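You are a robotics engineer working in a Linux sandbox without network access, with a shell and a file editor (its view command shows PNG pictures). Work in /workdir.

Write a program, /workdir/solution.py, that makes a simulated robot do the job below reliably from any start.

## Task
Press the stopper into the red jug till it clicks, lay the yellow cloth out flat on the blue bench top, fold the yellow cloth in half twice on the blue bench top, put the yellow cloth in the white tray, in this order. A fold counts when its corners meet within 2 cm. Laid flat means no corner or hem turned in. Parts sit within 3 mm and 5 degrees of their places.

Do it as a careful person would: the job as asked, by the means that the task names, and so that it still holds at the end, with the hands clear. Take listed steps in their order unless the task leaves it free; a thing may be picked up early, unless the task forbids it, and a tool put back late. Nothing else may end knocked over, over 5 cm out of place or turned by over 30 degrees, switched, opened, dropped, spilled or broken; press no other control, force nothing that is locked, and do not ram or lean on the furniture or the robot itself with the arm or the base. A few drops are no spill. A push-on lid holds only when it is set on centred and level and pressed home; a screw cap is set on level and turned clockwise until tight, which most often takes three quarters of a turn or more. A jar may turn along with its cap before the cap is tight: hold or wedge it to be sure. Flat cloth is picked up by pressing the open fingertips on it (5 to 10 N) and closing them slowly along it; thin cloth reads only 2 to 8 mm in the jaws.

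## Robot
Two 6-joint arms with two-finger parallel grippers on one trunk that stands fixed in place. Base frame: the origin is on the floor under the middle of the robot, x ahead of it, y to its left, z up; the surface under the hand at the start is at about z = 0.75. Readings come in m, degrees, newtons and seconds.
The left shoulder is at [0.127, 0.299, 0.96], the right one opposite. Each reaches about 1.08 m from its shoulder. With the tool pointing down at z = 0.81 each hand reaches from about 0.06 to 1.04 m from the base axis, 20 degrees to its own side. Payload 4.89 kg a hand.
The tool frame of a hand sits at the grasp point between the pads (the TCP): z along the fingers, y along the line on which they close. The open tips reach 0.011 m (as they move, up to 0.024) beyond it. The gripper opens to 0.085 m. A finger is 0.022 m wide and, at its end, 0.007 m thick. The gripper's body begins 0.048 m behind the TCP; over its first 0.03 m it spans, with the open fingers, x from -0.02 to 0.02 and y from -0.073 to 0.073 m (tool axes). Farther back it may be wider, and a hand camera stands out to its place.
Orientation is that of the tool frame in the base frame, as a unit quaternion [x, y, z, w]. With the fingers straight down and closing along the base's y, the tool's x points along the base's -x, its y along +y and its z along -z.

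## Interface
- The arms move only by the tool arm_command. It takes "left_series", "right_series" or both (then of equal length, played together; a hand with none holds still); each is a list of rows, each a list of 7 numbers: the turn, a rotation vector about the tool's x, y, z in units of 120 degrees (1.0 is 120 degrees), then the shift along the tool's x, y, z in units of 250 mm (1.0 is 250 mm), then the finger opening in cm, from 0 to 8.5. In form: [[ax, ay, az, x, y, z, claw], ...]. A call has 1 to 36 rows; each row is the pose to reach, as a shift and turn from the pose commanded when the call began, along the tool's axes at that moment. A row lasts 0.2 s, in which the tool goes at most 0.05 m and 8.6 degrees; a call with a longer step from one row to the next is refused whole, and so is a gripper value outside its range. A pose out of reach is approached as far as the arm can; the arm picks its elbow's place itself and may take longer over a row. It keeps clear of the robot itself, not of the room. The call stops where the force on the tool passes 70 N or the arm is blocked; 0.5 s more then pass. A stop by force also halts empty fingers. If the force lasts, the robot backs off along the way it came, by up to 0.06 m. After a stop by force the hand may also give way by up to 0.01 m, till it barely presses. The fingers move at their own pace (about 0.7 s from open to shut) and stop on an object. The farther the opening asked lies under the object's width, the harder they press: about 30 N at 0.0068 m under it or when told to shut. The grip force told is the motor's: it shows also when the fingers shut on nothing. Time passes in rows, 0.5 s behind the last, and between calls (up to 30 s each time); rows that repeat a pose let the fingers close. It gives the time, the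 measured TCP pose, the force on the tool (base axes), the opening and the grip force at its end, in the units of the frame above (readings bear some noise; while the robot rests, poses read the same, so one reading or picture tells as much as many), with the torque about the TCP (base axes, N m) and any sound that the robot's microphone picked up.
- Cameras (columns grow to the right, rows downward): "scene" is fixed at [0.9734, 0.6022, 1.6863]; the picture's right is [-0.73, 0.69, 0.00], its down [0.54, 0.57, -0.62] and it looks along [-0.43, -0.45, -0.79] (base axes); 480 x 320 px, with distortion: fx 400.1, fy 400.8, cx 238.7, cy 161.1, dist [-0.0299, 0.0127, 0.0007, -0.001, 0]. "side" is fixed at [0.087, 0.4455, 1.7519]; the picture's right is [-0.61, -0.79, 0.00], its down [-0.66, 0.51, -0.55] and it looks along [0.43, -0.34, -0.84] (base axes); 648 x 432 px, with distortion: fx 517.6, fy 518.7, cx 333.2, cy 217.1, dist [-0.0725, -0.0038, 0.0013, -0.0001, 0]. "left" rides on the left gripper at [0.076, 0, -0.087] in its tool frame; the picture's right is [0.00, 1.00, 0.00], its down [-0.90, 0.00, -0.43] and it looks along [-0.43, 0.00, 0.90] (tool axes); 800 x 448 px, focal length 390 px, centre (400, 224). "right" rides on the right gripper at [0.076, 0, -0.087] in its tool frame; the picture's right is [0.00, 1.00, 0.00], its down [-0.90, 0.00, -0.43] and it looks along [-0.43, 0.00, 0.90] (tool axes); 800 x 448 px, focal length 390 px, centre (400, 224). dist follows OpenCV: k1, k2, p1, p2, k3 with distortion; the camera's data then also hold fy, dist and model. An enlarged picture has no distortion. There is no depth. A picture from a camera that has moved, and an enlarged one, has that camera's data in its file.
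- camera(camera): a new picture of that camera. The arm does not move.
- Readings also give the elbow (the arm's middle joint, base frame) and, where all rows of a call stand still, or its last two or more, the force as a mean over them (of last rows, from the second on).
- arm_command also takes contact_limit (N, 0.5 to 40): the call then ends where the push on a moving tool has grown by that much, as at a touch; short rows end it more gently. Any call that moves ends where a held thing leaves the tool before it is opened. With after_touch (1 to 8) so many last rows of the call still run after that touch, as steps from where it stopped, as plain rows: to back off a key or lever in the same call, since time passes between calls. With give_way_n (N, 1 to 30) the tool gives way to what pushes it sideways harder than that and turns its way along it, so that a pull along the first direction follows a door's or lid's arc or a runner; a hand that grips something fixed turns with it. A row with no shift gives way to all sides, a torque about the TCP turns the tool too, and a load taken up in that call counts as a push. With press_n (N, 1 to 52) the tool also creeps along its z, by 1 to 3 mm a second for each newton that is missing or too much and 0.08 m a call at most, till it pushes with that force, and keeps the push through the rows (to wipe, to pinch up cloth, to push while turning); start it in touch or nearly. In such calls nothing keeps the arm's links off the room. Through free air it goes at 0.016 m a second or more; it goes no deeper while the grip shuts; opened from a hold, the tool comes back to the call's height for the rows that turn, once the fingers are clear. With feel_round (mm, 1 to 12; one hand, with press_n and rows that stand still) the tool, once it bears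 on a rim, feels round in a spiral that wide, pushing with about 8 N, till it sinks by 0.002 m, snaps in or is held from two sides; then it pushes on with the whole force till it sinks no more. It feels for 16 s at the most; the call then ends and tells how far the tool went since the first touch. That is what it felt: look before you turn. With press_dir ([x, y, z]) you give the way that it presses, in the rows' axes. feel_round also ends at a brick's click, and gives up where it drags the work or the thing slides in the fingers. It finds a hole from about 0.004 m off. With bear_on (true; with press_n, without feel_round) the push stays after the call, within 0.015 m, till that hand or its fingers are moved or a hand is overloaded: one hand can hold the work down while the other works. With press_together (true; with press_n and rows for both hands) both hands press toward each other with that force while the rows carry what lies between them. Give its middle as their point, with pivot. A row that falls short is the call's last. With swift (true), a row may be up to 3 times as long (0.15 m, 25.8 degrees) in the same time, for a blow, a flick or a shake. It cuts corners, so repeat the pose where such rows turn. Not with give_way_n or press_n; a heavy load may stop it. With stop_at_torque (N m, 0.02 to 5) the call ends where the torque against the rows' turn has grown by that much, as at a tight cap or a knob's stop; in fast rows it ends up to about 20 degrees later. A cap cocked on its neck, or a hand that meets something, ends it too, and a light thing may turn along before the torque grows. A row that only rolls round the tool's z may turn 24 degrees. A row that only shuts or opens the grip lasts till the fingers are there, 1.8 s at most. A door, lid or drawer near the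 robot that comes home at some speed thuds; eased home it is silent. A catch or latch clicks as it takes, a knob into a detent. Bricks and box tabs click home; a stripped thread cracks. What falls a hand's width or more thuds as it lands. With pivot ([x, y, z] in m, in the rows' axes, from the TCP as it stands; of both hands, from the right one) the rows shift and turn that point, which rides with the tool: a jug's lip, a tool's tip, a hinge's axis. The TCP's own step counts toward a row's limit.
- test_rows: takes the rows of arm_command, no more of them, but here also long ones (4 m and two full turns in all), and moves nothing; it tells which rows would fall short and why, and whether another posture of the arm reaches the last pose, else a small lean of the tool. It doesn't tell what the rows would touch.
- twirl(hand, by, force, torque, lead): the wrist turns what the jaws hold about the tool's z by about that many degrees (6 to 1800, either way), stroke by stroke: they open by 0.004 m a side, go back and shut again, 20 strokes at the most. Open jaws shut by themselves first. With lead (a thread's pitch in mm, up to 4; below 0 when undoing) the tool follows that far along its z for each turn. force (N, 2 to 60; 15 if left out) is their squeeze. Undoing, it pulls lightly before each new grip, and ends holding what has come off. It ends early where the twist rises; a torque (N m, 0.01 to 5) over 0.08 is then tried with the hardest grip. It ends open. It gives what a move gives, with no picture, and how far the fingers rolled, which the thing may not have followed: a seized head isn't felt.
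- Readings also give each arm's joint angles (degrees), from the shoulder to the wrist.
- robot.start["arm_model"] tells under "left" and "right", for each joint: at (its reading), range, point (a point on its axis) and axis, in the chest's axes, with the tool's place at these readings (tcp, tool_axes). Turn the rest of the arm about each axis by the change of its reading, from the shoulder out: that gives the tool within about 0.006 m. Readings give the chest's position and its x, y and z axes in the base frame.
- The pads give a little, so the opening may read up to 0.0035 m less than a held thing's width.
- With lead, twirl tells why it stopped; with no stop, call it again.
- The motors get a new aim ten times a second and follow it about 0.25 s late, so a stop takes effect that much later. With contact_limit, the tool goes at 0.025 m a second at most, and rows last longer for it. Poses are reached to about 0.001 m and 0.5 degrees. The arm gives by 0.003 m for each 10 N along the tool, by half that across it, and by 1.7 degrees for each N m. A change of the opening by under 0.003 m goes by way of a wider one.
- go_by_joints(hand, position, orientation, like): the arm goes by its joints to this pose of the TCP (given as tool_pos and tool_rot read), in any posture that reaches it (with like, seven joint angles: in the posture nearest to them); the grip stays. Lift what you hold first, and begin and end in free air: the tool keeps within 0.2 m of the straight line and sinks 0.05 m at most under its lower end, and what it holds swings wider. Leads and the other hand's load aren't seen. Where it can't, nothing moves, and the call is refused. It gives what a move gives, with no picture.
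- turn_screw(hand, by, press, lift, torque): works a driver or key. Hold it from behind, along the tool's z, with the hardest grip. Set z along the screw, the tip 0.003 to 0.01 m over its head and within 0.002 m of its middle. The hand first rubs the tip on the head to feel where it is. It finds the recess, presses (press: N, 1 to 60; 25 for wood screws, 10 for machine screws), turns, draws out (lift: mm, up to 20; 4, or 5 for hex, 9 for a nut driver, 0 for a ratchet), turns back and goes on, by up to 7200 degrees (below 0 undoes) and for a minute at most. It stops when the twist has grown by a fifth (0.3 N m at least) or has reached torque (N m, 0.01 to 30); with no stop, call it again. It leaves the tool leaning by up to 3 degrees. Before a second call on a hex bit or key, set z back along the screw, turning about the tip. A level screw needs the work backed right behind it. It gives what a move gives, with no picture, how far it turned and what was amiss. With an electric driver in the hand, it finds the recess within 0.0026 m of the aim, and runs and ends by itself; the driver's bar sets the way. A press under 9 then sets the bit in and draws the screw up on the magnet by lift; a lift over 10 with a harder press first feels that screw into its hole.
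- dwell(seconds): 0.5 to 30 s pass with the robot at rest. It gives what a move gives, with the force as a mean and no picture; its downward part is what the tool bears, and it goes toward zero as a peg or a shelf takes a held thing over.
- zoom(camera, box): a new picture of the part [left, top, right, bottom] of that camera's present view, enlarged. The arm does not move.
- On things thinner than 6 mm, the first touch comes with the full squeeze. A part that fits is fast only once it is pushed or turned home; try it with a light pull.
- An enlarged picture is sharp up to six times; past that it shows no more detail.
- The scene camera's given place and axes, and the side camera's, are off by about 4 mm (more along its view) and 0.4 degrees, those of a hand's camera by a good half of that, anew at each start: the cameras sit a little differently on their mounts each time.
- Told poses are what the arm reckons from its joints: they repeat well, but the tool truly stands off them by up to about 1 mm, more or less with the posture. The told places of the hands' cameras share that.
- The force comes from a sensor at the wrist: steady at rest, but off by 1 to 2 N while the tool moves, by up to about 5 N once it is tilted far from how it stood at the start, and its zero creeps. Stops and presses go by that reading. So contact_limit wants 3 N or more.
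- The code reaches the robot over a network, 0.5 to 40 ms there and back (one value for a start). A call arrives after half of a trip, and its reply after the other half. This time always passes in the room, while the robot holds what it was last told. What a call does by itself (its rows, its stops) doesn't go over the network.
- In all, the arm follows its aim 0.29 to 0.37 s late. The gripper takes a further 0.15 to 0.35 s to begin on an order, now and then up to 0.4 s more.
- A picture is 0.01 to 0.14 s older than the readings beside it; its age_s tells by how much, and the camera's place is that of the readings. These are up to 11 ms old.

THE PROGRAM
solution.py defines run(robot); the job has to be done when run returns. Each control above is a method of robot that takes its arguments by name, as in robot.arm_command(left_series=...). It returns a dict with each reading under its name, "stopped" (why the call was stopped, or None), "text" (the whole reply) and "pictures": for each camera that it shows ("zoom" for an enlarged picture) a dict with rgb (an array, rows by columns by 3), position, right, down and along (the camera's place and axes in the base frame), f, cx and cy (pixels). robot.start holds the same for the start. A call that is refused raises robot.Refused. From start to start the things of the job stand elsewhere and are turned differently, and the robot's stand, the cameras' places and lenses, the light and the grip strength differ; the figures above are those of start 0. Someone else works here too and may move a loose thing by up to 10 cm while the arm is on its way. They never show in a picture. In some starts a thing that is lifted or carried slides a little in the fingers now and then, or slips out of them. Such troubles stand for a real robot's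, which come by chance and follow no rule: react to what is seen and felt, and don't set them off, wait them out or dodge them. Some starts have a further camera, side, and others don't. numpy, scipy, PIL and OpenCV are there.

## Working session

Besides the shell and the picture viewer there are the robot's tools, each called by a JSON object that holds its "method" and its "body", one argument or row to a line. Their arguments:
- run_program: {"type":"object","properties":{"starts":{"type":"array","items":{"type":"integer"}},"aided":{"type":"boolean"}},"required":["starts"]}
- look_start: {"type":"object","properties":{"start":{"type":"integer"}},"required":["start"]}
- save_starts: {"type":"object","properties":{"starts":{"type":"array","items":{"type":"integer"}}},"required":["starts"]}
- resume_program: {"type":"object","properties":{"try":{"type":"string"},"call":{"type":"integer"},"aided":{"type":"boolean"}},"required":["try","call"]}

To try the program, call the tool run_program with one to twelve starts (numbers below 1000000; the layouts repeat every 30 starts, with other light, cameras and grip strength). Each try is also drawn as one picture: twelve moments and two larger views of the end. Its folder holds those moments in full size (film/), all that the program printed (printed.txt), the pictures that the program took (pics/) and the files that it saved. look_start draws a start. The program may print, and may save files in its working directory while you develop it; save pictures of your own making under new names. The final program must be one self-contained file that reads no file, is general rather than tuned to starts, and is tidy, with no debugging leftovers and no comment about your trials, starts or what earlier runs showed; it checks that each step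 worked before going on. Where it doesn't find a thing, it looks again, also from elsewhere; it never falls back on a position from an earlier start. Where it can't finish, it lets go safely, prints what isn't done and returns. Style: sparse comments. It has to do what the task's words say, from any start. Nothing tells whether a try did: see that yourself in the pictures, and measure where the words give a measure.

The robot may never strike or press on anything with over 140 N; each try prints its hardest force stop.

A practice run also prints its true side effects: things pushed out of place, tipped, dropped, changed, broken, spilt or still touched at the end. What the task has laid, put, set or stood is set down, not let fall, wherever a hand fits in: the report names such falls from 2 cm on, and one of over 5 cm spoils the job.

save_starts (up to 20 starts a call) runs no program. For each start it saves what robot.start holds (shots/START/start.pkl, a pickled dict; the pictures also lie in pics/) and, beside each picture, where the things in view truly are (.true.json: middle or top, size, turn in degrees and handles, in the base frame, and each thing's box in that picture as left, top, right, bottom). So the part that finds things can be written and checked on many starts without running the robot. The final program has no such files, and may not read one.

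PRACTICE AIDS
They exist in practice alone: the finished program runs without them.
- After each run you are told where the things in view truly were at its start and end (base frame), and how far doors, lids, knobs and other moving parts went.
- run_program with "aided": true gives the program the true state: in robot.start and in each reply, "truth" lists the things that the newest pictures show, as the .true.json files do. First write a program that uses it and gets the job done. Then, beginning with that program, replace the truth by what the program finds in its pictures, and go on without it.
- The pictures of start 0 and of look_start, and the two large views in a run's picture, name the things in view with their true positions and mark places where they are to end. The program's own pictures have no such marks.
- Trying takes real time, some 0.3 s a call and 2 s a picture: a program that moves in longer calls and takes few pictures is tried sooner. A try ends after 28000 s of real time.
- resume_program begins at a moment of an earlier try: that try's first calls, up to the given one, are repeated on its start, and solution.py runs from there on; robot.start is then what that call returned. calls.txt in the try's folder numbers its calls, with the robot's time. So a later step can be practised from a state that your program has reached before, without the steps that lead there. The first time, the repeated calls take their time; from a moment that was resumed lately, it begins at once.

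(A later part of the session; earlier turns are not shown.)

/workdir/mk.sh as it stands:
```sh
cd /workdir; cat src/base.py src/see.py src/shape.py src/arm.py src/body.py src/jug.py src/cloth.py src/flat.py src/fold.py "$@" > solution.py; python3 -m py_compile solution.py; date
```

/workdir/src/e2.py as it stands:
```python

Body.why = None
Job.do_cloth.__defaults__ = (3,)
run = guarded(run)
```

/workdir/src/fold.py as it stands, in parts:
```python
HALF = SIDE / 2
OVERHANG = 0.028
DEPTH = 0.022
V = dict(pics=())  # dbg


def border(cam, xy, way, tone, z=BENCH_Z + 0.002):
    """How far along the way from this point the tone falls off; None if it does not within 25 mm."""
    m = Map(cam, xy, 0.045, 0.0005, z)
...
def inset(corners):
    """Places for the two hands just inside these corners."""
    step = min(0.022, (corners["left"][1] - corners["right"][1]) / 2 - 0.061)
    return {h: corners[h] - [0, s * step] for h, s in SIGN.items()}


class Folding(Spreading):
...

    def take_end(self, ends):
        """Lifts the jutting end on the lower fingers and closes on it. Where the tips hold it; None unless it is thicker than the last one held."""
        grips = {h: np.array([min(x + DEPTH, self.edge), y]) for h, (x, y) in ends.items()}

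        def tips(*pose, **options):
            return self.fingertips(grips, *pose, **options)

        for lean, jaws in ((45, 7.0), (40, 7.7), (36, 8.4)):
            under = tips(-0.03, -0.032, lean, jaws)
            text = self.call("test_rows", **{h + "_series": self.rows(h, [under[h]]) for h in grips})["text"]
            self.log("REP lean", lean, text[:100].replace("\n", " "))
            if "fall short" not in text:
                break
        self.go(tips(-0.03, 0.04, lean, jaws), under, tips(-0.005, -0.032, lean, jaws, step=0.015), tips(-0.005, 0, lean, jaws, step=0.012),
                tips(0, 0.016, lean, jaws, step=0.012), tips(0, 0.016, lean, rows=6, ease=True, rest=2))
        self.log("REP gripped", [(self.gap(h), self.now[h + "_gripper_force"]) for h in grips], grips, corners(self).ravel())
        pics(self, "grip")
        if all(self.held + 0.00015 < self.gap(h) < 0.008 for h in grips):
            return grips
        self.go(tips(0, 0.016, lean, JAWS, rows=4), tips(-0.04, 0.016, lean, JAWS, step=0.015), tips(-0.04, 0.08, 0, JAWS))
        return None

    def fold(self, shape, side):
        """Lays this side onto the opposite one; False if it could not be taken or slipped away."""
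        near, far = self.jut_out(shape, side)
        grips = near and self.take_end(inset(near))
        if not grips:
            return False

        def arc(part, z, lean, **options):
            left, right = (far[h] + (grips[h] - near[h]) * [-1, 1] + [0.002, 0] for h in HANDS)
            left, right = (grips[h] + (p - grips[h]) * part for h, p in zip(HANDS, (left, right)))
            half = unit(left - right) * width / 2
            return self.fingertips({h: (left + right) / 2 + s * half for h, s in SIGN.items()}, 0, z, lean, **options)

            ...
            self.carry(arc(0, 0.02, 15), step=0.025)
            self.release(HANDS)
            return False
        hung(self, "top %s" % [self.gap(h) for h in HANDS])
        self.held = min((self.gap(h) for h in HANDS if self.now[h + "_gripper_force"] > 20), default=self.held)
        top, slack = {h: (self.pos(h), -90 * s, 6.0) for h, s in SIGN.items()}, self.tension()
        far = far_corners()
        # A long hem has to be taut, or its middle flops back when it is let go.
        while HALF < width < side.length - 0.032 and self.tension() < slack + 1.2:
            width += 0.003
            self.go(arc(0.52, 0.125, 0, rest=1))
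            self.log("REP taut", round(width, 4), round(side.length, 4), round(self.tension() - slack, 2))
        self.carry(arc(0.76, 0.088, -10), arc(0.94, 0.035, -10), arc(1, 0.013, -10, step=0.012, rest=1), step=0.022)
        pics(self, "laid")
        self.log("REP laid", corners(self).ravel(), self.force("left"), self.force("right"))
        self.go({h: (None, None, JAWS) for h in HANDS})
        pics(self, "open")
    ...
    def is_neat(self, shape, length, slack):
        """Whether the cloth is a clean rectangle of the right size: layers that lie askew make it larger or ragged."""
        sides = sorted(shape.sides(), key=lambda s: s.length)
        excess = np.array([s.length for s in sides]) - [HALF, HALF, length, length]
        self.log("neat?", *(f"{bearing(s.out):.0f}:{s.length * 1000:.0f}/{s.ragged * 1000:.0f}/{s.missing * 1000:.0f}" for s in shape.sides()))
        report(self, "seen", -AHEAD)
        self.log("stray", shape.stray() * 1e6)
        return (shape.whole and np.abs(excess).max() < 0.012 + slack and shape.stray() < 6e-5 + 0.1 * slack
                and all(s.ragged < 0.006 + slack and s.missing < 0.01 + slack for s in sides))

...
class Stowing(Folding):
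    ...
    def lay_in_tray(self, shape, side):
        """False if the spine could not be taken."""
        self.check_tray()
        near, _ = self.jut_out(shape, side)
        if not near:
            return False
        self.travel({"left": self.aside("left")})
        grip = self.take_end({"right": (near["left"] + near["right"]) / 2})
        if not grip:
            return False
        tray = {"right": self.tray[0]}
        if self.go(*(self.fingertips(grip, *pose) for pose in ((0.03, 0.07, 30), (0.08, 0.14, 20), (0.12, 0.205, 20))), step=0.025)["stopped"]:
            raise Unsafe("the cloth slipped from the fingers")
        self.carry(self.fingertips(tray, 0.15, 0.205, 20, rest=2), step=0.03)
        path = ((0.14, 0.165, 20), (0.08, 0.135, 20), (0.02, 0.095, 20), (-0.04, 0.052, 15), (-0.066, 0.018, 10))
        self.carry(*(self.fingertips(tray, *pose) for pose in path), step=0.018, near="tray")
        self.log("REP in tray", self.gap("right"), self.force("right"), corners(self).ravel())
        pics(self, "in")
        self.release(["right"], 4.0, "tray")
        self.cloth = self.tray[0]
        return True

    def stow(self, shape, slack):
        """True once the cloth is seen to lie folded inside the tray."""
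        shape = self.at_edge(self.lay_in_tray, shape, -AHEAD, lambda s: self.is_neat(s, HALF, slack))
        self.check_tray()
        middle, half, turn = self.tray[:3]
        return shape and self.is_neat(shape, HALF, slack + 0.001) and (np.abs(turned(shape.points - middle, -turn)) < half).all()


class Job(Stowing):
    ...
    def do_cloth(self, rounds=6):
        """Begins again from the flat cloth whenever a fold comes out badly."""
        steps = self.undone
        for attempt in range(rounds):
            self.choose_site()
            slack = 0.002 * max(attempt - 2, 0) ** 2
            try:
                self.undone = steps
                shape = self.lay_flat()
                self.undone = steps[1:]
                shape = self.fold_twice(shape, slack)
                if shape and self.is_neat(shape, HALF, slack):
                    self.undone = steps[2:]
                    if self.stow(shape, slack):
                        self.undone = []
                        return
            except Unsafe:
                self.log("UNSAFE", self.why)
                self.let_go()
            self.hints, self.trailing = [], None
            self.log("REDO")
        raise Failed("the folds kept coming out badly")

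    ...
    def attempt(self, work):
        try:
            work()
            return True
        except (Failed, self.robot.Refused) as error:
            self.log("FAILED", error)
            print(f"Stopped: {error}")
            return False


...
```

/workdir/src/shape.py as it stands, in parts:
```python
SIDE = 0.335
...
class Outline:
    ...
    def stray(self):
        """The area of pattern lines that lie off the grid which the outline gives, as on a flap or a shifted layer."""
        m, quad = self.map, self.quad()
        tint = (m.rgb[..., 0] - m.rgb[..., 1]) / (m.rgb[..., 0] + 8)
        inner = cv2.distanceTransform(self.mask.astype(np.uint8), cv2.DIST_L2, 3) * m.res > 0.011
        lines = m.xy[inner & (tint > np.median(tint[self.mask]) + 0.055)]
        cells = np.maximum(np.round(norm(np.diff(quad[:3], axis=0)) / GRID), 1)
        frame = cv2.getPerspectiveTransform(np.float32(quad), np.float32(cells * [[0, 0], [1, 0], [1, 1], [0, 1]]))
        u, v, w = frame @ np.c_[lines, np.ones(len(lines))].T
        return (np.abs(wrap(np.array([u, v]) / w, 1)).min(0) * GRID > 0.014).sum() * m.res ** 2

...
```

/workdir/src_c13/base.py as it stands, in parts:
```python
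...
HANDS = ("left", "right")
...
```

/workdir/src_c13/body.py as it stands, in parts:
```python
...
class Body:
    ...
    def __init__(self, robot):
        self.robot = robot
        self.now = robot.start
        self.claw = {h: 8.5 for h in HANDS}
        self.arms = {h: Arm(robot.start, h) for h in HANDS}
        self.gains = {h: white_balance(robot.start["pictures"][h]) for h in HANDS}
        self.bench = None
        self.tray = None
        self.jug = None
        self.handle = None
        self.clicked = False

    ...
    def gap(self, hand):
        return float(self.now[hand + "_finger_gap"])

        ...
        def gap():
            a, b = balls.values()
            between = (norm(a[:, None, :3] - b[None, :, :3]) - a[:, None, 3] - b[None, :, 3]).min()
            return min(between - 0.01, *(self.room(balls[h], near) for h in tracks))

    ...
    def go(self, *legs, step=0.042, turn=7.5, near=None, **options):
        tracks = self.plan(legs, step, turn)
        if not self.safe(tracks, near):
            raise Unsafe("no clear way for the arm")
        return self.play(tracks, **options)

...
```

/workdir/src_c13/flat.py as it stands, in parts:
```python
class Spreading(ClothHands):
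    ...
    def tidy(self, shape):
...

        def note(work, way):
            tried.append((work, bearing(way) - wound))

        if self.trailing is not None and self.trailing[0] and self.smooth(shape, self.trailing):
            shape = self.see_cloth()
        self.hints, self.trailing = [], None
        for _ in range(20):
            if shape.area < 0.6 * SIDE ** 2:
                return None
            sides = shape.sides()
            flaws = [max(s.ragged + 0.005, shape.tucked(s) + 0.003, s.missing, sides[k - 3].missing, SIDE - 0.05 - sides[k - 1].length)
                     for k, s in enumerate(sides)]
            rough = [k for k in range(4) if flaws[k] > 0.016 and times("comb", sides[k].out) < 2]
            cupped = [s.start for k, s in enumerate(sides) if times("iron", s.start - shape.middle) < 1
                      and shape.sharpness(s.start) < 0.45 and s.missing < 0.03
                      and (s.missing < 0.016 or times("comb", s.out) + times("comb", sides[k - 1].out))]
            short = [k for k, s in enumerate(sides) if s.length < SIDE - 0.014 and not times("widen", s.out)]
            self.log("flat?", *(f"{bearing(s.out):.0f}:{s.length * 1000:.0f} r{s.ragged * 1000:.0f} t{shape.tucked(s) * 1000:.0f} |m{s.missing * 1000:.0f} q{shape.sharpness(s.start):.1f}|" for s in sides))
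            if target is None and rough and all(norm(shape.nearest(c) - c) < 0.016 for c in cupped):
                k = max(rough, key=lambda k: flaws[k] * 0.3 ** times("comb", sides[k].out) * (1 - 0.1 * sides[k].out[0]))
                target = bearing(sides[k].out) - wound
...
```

```bash
cd /workdir && python3 - <<'E'
p='src/fold.py'; s=open(p).read()
def rep(a,b):
    global s
    assert s.count(a)==1,(a,s.count(a))
    s=s.replace(a,b)
rep('''DEPTH = 0.022
''','''DEPTH = 0.022
# Ways to close on a jutting end: the lower tip's place, the share of the opening left, and the rows to get there.
# On hems the jaws narrow as they rise, so that a curled corner cannot flip over; a bulky spine is lifted first.
ON_HEMS = ((-0.005, -0.012, 0.4, 5), (-0.005, 0, 0.17, 3), (-0.004, 0.008, 0, 3))
ON_SPINE = ((-0.005, 0, 1, 3), (0, 0.016, 1, 2), (0, 0.016, 0, 6))
''')
rep("def take_end(self, ends):","def take_end(self, ends, closing):")
rep('''        self.go(tips(-0.03, 0.04, lean, jaws), under, tips(-0.005, -0.032, lean, jaws, step=0.015), tips(-0.005, 0, lean, jaws, step=0.012),
                tips(0, 0.016, lean, jaws, step=0.012), tips(0, 0.016, lean, rows=6, ease=True, rest=2))
''','''        shut = [tips(ahead, z, lean, share * jaws, rows=rows, ease=True) for ahead, z, share, rows in closing]
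        self.go(tips(-0.03, 0.04, lean, jaws), under, tips(-0.005, -0.032, lean, jaws, step=0.015), *shut, {"rows": 2})
        weak = [h for h in grips if self.now[h + "_gripper_force"] < 15]
        self.log("REP weak", weak, [(self.gap(h), self.now[h + "_gripper_force"]) for h in grips])
        if weak:
            self.go({h: (None, None, 0.55) for h in weak}, {"rows": 2, **{h: (None, None, 0.0) for h in weak}})
''')
rep("self.take_end(inset(near))","self.take_end(inset(near), ON_HEMS)")
rep('''(near["left"] + near["right"]) / 2})''','''(near["left"] + near["right"]) / 2}, ON_SPINE)''')
rep(" * [-1, 1] + [0.002, 0] for h in HANDS)"," * [-1, 1] for h in HANDS)")
rep("side.length - 0.032 and","side.length - 0.018 and")
rep('''        return (shape.whole and np.abs(excess).max() < 0.012 + slack and shape.stray() < 6e-5 + 0.1 * slack
                and all(s.ragged < 0.006 + slack and s.missing < 0.01 + slack for s in sides))''','''        return (shape.whole and np.abs(excess).max() < 0.018 + slack and shape.stray() < 6e-5 + 0.1 * max(slack, 0)
                and all(s.ragged < 0.011 + slack and s.missing < 0.015 + slack for s in sides))''')
rep("self.is_neat(shape, HALF, slack + 0.001)","self.is_neat(shape, HALF, slack - 0.004)")
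rep('''            except Unsafe:
                self.log("UNSAFE", self.why)''','''            except self.setbacks as error:
                self.log("UNSAFE", repr(error), self.why)''')
s=s.replace("except self.setbacks as error:","except self.setbacks:").replace('self.log("UNSAFE", repr(error), self.why)','self.log("UNSAFE", __import__("traceback").format_exc()[-300:], self.why)')
rep("except (Failed, self.robot.Refused) as error:","except (Failed, *self.setbacks) as error:")
open(p,'w').write(s)
p='src/shape.py'; s=open(p).read()
rep("GRID > 0.014)","GRID > 0.016)")
open(p,'w').write(s)
p='src/arm.py'; s=open(p).read()
rep('''        self.now = robot.start
''','''        self.now = robot.start
        # Worth a fresh try: a blocked way, a refused call, or an outline too odd to fit.
        self.setbacks = (Unsafe, robot.Refused, ValueError, IndexError, cv2.error)
''') if '        self.now = robot.start\n' in s else None
open(p,'w').write(s)
p='src/body.py'; s=open(p).read()
if 'self.now = robot.start' in s and 'setbacks' not in open('src/arm.py').read():
    rep('''        self.now = robot.start
''','''        self.now = robot.start
        # Worth a fresh try: a blocked way, a refused call, or an outline too odd to fit.
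        self.setbacks = (Unsafe, robot.Refused, ValueError, IndexError, cv2.error)
''')
open(p,'w').write(s)
p='src/flat.py'; s=open(p).read()
rep('''            if shape.area < 0.6 * SIDE ** 2:
                return None
            sides = shape.sides()
''','''            sides = shape.sides()
            if shape.area < 0.6 * SIDE ** 2 or any(abs(s.out @ sides[k - 1].out) > 0.48 for k, s in enumerate(sides)):
                return None
''')
rep('''            except Unsafe:
                self.log("UNSAFE", self.why)''','''            except self.setbacks:
                self.log("UNSAFE", __import__("traceback").format_exc()[-300:], self.why)''')
open(p,'w').write(s)
E
grep -n setbacks src/*.py; grep -n '{"rows": 2})' src/fold.py; sed -n '/def plan/,/return tracks/p' src/body.py src/arm.py | head -5; sed -i 's/(3,)/(4,)/' src/e2.py; python3 tidy.py; sh mk.sh src/dbg.py src/e2.py
for d in runs/09[156]*; do grep -h 'flat?' $d/log.txt | python3 -c "
import sys,re
for l in sys.stdin:
    a=[int(x) for x in re.findall(r'(-?\d+):\d+ r',l)]
    d=max(abs((a[k]-a[k-1])%360-90) for k in range(4))
    if d>20: print('$d',d,l[:120].strip())
"; done
```

```text
src/body.py:18:        self.setbacks = (Unsafe, robot.Refused, ValueError, IndexError, cv2.error)
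src/flat.py:233:            except self.setbacks:
src/fold.py:271:            except self.setbacks:
src/fold.py:296:        except (Failed, *self.setbacks) as error:
110:        self.go(tips(-0.03, 0.04, lean, jaws), under, tips(-0.005, -0.032, lean, jaws, step=0.015), *shut, {"rows": 2})
    def plan(self, legs, step=0.042, turn=7.5):
        """Cuts legs, each {hand: pose} with None for 'as it is', into rows."""
        state = {h: (self.pos(h), self.attitude(h), self.claw[h]) for h in HANDS if any(h in leg for leg in legs)}
        tracks = {h: [] for h in state}
        for leg in legs:
1586 lines; longest 148
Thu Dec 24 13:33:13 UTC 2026
runs/095_start59 21 [147.7 272s c83] flat? -177:232 r2 t0 |m5 q0.9| -108:341 r5 t42 |m2 q0.0| -0:343 r2 t2 |m16 q0.9| 91:338 r2 t2 |m2 q0.9|
runs/095_start59 25 [166.4 308s c90] flat? 179:336 r8 t42 |m0 q0.0| -71:352 r2 t3 |m19 q1.0| 21:335 r2 t2 |m3 q0.9| 114:226 r1 t0 |m5 q1.0|
runs/096_start73 21 [255.2 531s c130] flat? -102:335 r5 t0 |m7 q0.9| -12:297 r9 t0 |m24 q0.0| 95:338 r9 t36 |m2 q0.7| 164:195 r1 t2 |m6 q0.0
runs/096_start73 21 [276.7 567s c139] flat? -89:303 r13 t0 |m26 q0.0| 19:340 r9 t36 |m3 q0.5| 88:195 r1 t2 |m4 q0.0| -180:334 r7 t0 |m4 q0.9
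runs/096_start73 21 [300.2 612s c150] flat? -90:301 r4 t0 |m10 q0.4| 18:340 r9 t37 |m3 q0.5| 87:196 r2 t2 |m1 q0.0| 180:335 r6 t2 |m6 q0.9|
runs/096_start82 37 [467.4 987s c240] flat? -126:126 r1 t0 |m1 q0.0| -34:338 r5 t2 |m5 q0.5| 56:356 r12 t0 |m12 q0.2| -179:404 r33 t9 |m34 q
runs/096_start82 37 [488.3 1029s c247] flat? -122:339 r6 t2 |m6 q0.7| -31:352 r7 t0 |m13 q0.2| 91:383 r28 t8 |m19 q0.7| 144:142 r1 t2 |m1 q0
runs/096_start82 38 [506.2 1055s c254] flat? -180:337 r5 t2 |m5 q0.9| -88:363 r10 t0 |m12 q0.3| 35:393 r31 t0 |m26 q0.0| 87:137 r1 t2 |m1 q0
runs/096_start82 29 [529.1 1111s c263] flat? -179:337 r4 t0 |m7 q1.0| -90:320 r5 t0 |m7 q0.5| 26:362 r11 t0 |m22 q0.0| 87:172 r2 t0 |m1 q0.0
runs/096_start82 28 [552.1 1160s c272] flat? -179:336 r4 t0 |m7 q0.9| -90:318 r4 t0 |m7 q0.4| 25:363 r11 t0 |m21 q0.0| 87:171 r1 t0 |m0 q0.2
runs/096_start82 33 [572.7 1196s c279] flat? -178:346 r17 t0 |m7 q0.5| -58:384 r20 t5 |m37 q0.0| -1:153 r2 t0 |m1 q0.0| 92:337 r3 t2 |m6 q0.
runs/096_start82 35 [593.8 1237s c288] flat? -60:387 r19 t8 |m47 q0.0| -5:156 r2 t0 |m1 q0.0| 89:339 r3 t3 |m8 q0.8| 179:352 r25 t0 |m7 q0.5
runs/096_start82 42 [614.3 1275s c295] flat? -141:406 r30 t8 |m51 q0.0| -93:125 r2 t0 |m1 q0.0| 1:339 r4 t2 |m7 q0.7| 92:373 r27 t0 |m12 q0.
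```

{"method": "run_program", "body": {
  "starts": [90,64,128,69,71,74,75,106,78,80],
  "aided": true
}}

```text
start 90: the program ran to its end; ended at 1620 s after 836 calls; force stops 0; side effects: none; picture: runs/101_start90/film.png
truly, at the start (base frame, m): small red jug middle [0.506, 0.297, 0.842], turned -24.0 degrees; small black stopper middle [0.536, 0.52, 0.77], turned 71.0 degrees; yellow cloth middle [0.77, 0.302, 0.77], its own corners [[0.662, 0.349, 0.751], [0.74, 0.239, 0.751], [0.785, 0.164, 0.751], [0.836, 0.409, 0.753]], 33% lying open; blue bench top top [0.725, 0.03, 0.75], turned -90.0 degrees; tray top [0.595, -0.29, 0.754], turned -90.0 degrees; white tray middle [0.595, -0.29, 0.766], turned -90.0 degrees
truly, at the end (base frame, m): small red jug middle [0.506, 0.296, 0.842], turned -24.0 degrees; small black stopper middle [0.517, 0.292, 0.931], turned 71.0 degrees; yellow cloth middle [0.566, 0.089, 0.751], its own corners [[0.722, -0.083, 0.759], [0.397, -0.073, 0.751], [0.404, 0.257, 0.751], [0.721, 0.23, 0.751]], 97% lying open; blue bench top top [0.725, 0.03, 0.75], turned -90.0 degrees; tray top [0.595, -0.29, 0.754], turned -90.0 degrees; white tray middle [0.595, -0.29, 0.766], turned -90.0 degrees
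Stopped: the folds kept coming out badly
Not done: the cloth is not folded twice; the cloth is not in the tray

start 64: the program ran to its end; ended at 502 s after 267 calls; force stops 0; side effects: none; picture: runs/101_start64/film.png
truly, at the start (base frame, m): small red jug middle [0.713, 0.318, 0.842], turned 161.0 degrees; small black stopper middle [0.584, 0.43, 0.77], turned -160.0 degrees; yellow cloth middle [0.86, 0.235, 0.771], its own corners [[0.754, 0.224, 0.771], [0.849, 0.138, 0.753], [0.847, 0.182, 0.776], [0.891, 0.34, 0.751]], 27% lying open; blue bench top top [0.825, -0.07, 0.75], turned -90.0 degrees; tray top [0.695, -0.39, 0.754], turned -90.0 degrees; white tray middle [0.695, -0.39, 0.766], turned -90.0 degrees
truly, at the end (base frame, m): small red jug middle [0.713, 0.318, 0.842], turned 161.0 degrees; small black stopper middle [0.702, 0.322, 0.931], turned -160.0 degrees; yellow cloth middle [0.676, -0.386, 0.757], its own corners [[0.752, -0.31, 0.757], [0.759, -0.307, 0.757], [0.756, -0.307, 0.755], [0.75, -0.31, 0.755]], 26% lying open; blue bench top top [0.825, -0.07, 0.75], turned -90.0 degrees; tray top [0.695, -0.39, 0.754], turned -90.0 degrees; white tray middle [0.695, -0.39, 0.766], turned -90.0 degrees; yellow dust cap middle [0.56, 0.82, 0.758], turned -90.0 degrees
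Done.

start 128: the program ran to its end; ended at 646 s after 342 calls; force stops 0; side effects: none; picture: runs/101_start128/film.png
truly, at the start (base frame, m): small red jug middle [0.782, 0.146, 0.842], turned -175.0 degrees; small black stopper middle [0.782, 0.469, 0.77], turned 87.0 degrees; yellow cloth middle [0.901, 0.272, 0.77], its own corners [[0.805, 0.299, 0.753], [0.844, 0.18, 0.769], [0.933, 0.147, 0.751], [0.923, 0.368, 0.751]], 31% lying open; blue bench top top [0.875, 0.03, 0.75], turned -90.0 degrees; tray top [0.745, -0.29, 0.754], turned -90.0 degrees; white tray middle [0.745, -0.29, 0.766], turned -90.0 degrees
truly, at the end (base frame, m): small red jug middle [0.783, 0.147, 0.842], turned -174.0 degrees; small black stopper middle [0.771, 0.146, 0.931], turned 77.0 degrees; yellow cloth middle [0.723, -0.293, 0.757], its own corners [[0.796, -0.373, 0.755], [0.798, -0.366, 0.755], [0.809, -0.374, 0.756], [0.804, -0.371, 0.757]], 26% lying open; blue bench top top [0.875, 0.03, 0.75], turned -90.0 degrees; tray top [0.745, -0.29, 0.754], turned -90.0 degrees; white tray middle [0.745, -0.29, 0.766], turned -90.0 degrees
Done.

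start 69: the program ran to its end; ended at 2865 s after 1317 calls; force stops 0; side effects: none; picture: runs/101_start69/film.png
truly, at the start (base frame, m): small red jug middle [0.456, 0.155, 0.842], turned -58.0 degrees; small black stopper middle [0.515, 0.283, 0.77], turned 6.0 degrees; yellow cloth middle [0.713, 0.253, 0.769], its own corners [[0.621, 0.269, 0.775], [0.671, 0.15, 0.77], [0.719, 0.153, 0.751], [0.721, 0.376, 0.751]], 27% lying open; blue bench top top [0.675, -0.02, 0.75], turned -90.0 degrees; tray top [0.545, -0.34, 0.754], turned -90.0 degrees; white tray middle [0.545, -0.34, 0.766], turned -90.0 degrees
truly, at the end (base frame, m): small red jug middle [0.455, 0.153, 0.842], turned -48.0 degrees; small black stopper middle [0.462, 0.144, 0.931], turned 17.0 degrees; yellow cloth middle [0.544, -0.338, 0.757], its own corners [[0.626, -0.26, 0.755], [0.625, -0.263, 0.767], [0.625, -0.262, 0.769], [0.619, -0.263, 0.755]], 27% lying open; blue bench top top [0.675, -0.02, 0.75], turned -90.0 degrees; tray top [0.545, -0.34, 0.754], turned -90.0 degrees; white tray middle [0.545, -0.34, 0.766], turned -90.0 degrees
Done.

start 71: the program ran to its end; ended at 1151 s after 571 calls; force stops 0; side effects: none; picture: runs/101_start71/film.png
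truly, at the start (base frame, m): small red jug middle [0.513, 0.199, 0.842], turned -65.0 degrees; small black stopper middle [0.487, 0.367, 0.77], turned -93.0 degrees; yellow cloth middle [0.747, 0.283, 0.772], its own corners [[0.653, 0.308, 0.771], [0.724, 0.211, 0.751], [0.699, 0.215, 0.778], [0.764, 0.384, 0.751]], 24% lying open; blue bench top top [0.725, -0.02, 0.75], turned -90.0 degrees; tray top [0.595, -0.34, 0.754], turned -90.0 degrees; white tray middle [0.595, -0.34, 0.766], turned -90.0 degrees
truly, at the end (base frame, m): small red jug middle [0.511, 0.202, 0.842], turned -66.0 degrees; small black stopper middle [0.516, 0.191, 0.931], turned -91.0 degrees; yellow cloth middle [0.496, 0.013, 0.748], its own corners [[0.359, -0.08, 0.718], [0.354, -0.085, 0.728], [0.666, -0.05, 0.762], [0.651, -0.037, 0.758]], 46% lying open; blue bench top top [0.725, -0.02, 0.75], turned -90.0 degrees; tray top [0.595, -0.34, 0.754], turned -90.0 degrees; white tray middle [0.595, -0.34, 0.766], turned -90.0 degrees
Stopped: the folds kept coming out badly
Not done: the cloth is not folded twice; the cloth is not in the tray

start 74: the program ran to its end; ended at 585 s after 301 calls; force stops 0; side effects: none; picture: runs/101_start74/film.png
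truly, at the start (base frame, m): small red jug middle [0.529, 0.334, 0.842], turned -60.0 degrees; small black stopper middle [0.473, 0.081, 0.77], turned -5.0 degrees; yellow cloth middle [0.715, 0.179, 0.768], its own corners [[0.632, 0.231, 0.751], [0.693, 0.112, 0.751], [0.722, 0.057, 0.767], [0.75, 0.269, 0.751]], 27% lying open; blue bench top top [0.775, -0.07, 0.75], turned -90.0 degrees; tray top [0.645, -0.39, 0.754], turned -90.0 degrees; white tray middle [0.645, -0.39, 0.766], turned -90.0 degrees
truly, at the end (base frame, m): small red jug middle [0.529, 0.335, 0.842], turned -60.0 degrees; small black stopper middle [0.535, 0.325, 0.931], turned -10.0 degrees; yellow cloth middle [0.626, -0.39, 0.758], its own corners [[0.705, -0.311, 0.758], [0.694, -0.345, 0.755], [0.704, -0.313, 0.755], [0.705, -0.31, 0.755]], 27% lying open; blue bench top top [0.775, -0.07, 0.75], turned -90.0 degrees; tray top [0.645, -0.39, 0.754], turned -90.0 degrees; white tray middle [0.645, -0.39, 0.766], turned -90.0 degrees; yellow dust cap middle [0.51, 0.82, 0.758], turned -90.0 degrees
Done.

start 75: the program ran to its end; ended at 459 s after 247 calls; force stops 0; side effects: none; picture: runs/101_start75/film.png
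truly, at the start (base frame, m): small red jug middle [0.5, 0.064, 0.842], turned 174.0 degrees; small black stopper middle [0.44, 0.225, 0.77], turned -104.0 degrees; yellow cloth middle [0.69, 0.204, 0.771], its own corners [[0.597, 0.206, 0.771], [0.691, 0.122, 0.751], [0.67, 0.119, 0.775], [0.699, 0.304, 0.751]], 24% lying open; blue bench top top [0.675, -0.07, 0.75], turned -90.0 degrees; tray top [0.545, -0.39, 0.754], turned -90.0 degrees
truly, at the end (base frame, m): small red jug middle [0.501, 0.066, 0.842], turned 174.0 degrees; small black stopper middle [0.489, 0.067, 0.931], turned -104.0 degrees; yellow cloth middle [0.534, -0.387, 0.756], its own corners [[0.616, -0.309, 0.755], [0.617, -0.307, 0.756], [0.614, -0.306, 0.758], [0.614, -0.31, 0.755]], 26% lying open; blue bench top top [0.675, -0.07, 0.75], turned -90.0 degrees; tray top [0.545, -0.39, 0.754], turned -90.0 degrees; white tray middle [0.545, -0.39, 0.766], turned -90.0 degrees
Done.

start 106: the program ran to its end; ended at 1543 s after 726 calls; force stops 0; side effects: none; picture: runs/101_start106/film.png
truly, at the start (base frame, m): small red jug middle [0.525, 0.279, 0.842], turned 145.0 degrees; small black stopper middle [0.503, 0.412, 0.77], turned 169.0 degrees; yellow cloth middle [0.703, 0.271, 0.769], its own corners [[0.608, 0.301, 0.773], [0.67, 0.209, 0.751], [0.713, 0.127, 0.751], [0.728, 0.355, 0.751]], 33% lying open; blue bench top top [0.725, -0.02, 0.75], turned -90.0 degrees; tray top [0.595, -0.34, 0.754], turned -90.0 degrees; white tray middle [0.595, -0.34, 0.766], turned -90.0 degrees
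truly, at the end (base frame, m): small red jug middle [0.526, 0.279, 0.842], turned 146.0 degrees; small black stopper middle [0.516, 0.285, 0.931], turned -180.0 degrees; yellow cloth middle [0.497, 0.016, 0.748], its own corners [[0.667, -0.041, 0.751], [0.374, -0.07, 0.725], [0.352, -0.084, 0.726], [0.662, -0.045, 0.752]], 47% lying open; blue bench top top [0.725, -0.02, 0.75], turned -90.0 degrees; tray top [0.595, -0.34, 0.754], turned -90.0 degrees; white tray middle [0.595, -0.34, 0.766], turned -90.0 degrees
Stopped: the folds kept coming out badly
Not done: the cloth is not folded twice; the cloth is not in the tray

start 78: the program ran to its end; ended at 385 s after 227 calls; force stops 0; side effects: none; picture: runs/101_start78/film.png
truly, at the start (base frame, m): small red jug middle [0.64, 0.224, 0.842], turned -153.0 degrees; small black stopper middle [0.708, 0.438, 0.77], turned 81.0 degrees; yellow cloth middle [0.849, 0.342, 0.77], its own corners [[0.754, 0.339, 0.775], [0.835, 0.229, 0.757], [0.815, 0.272, 0.757], [0.84, 0.452, 0.751]], 25% lying open; blue bench top top [0.825, 0.03, 0.75], turned -90.0 degrees; tray top [0.695, -0.29, 0.754], turned -90.0 degrees; white tray middle [0.695, -0.29, 0.766], turned -90.0 degrees
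truly, at the end (base frame, m): small red jug middle [0.641, 0.224, 0.842], turned -154.0 degrees; small black stopper middle [0.63, 0.219, 0.931], turned 78.0 degrees; yellow cloth middle [0.678, -0.286, 0.757], its own corners [[0.756, -0.207, 0.755], [0.751, -0.21, 0.755], [0.757, -0.202, 0.757], [0.761, -0.204, 0.756]], 25% lying open; blue bench top top [0.825, 0.03, 0.75], turned -90.0 degrees; tray top [0.695, -0.29, 0.754], turned -90.0 degrees; white tray middle [0.695, -0.29, 0.766], turned -90.0 degrees
Done.

start 80: the program ran to its end; ended at 346 s after 201 calls; force stops 0; side effects: none; picture: runs/101_start80/film.png
truly, at the start (base frame, m): small red jug middle [0.624, 0.325, 0.842], turned -104.0 degrees; small black stopper middle [0.569, 0.443, 0.77], turned 169.0 degrees; yellow cloth middle [0.847, 0.359, 0.769], its own corners [[0.748, 0.396, 0.759], [0.822, 0.29, 0.751], [0.834, 0.232, 0.752], [0.895, 0.393, 0.751]], 30% lying open; blue bench top top [0.825, 0.03, 0.75], turned -90.0 degrees; tray top [0.695, -0.29, 0.754], turned -90.0 degrees; white tray middle [0.695, -0.29, 0.766], turned -90.0 degrees
truly, at the end (base frame, m): small red jug middle [0.624, 0.322, 0.842], turned -104.0 degrees; small black stopper middle [0.621, 0.311, 0.931], turned 167.0 degrees; yellow cloth middle [0.686, -0.287, 0.757], its own corners [[0.763, -0.208, 0.756], [0.761, -0.205, 0.755], [0.761, -0.202, 0.757], [0.766, -0.208, 0.757]], 27% lying open; blue bench top top [0.825, 0.03, 0.75], turned -90.0 degrees; tray top [0.695, -0.29, 0.754], turned -90.0 degrees; white tray middle [0.695, -0.29, 0.766], turned -90.0 degrees
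Done.
```

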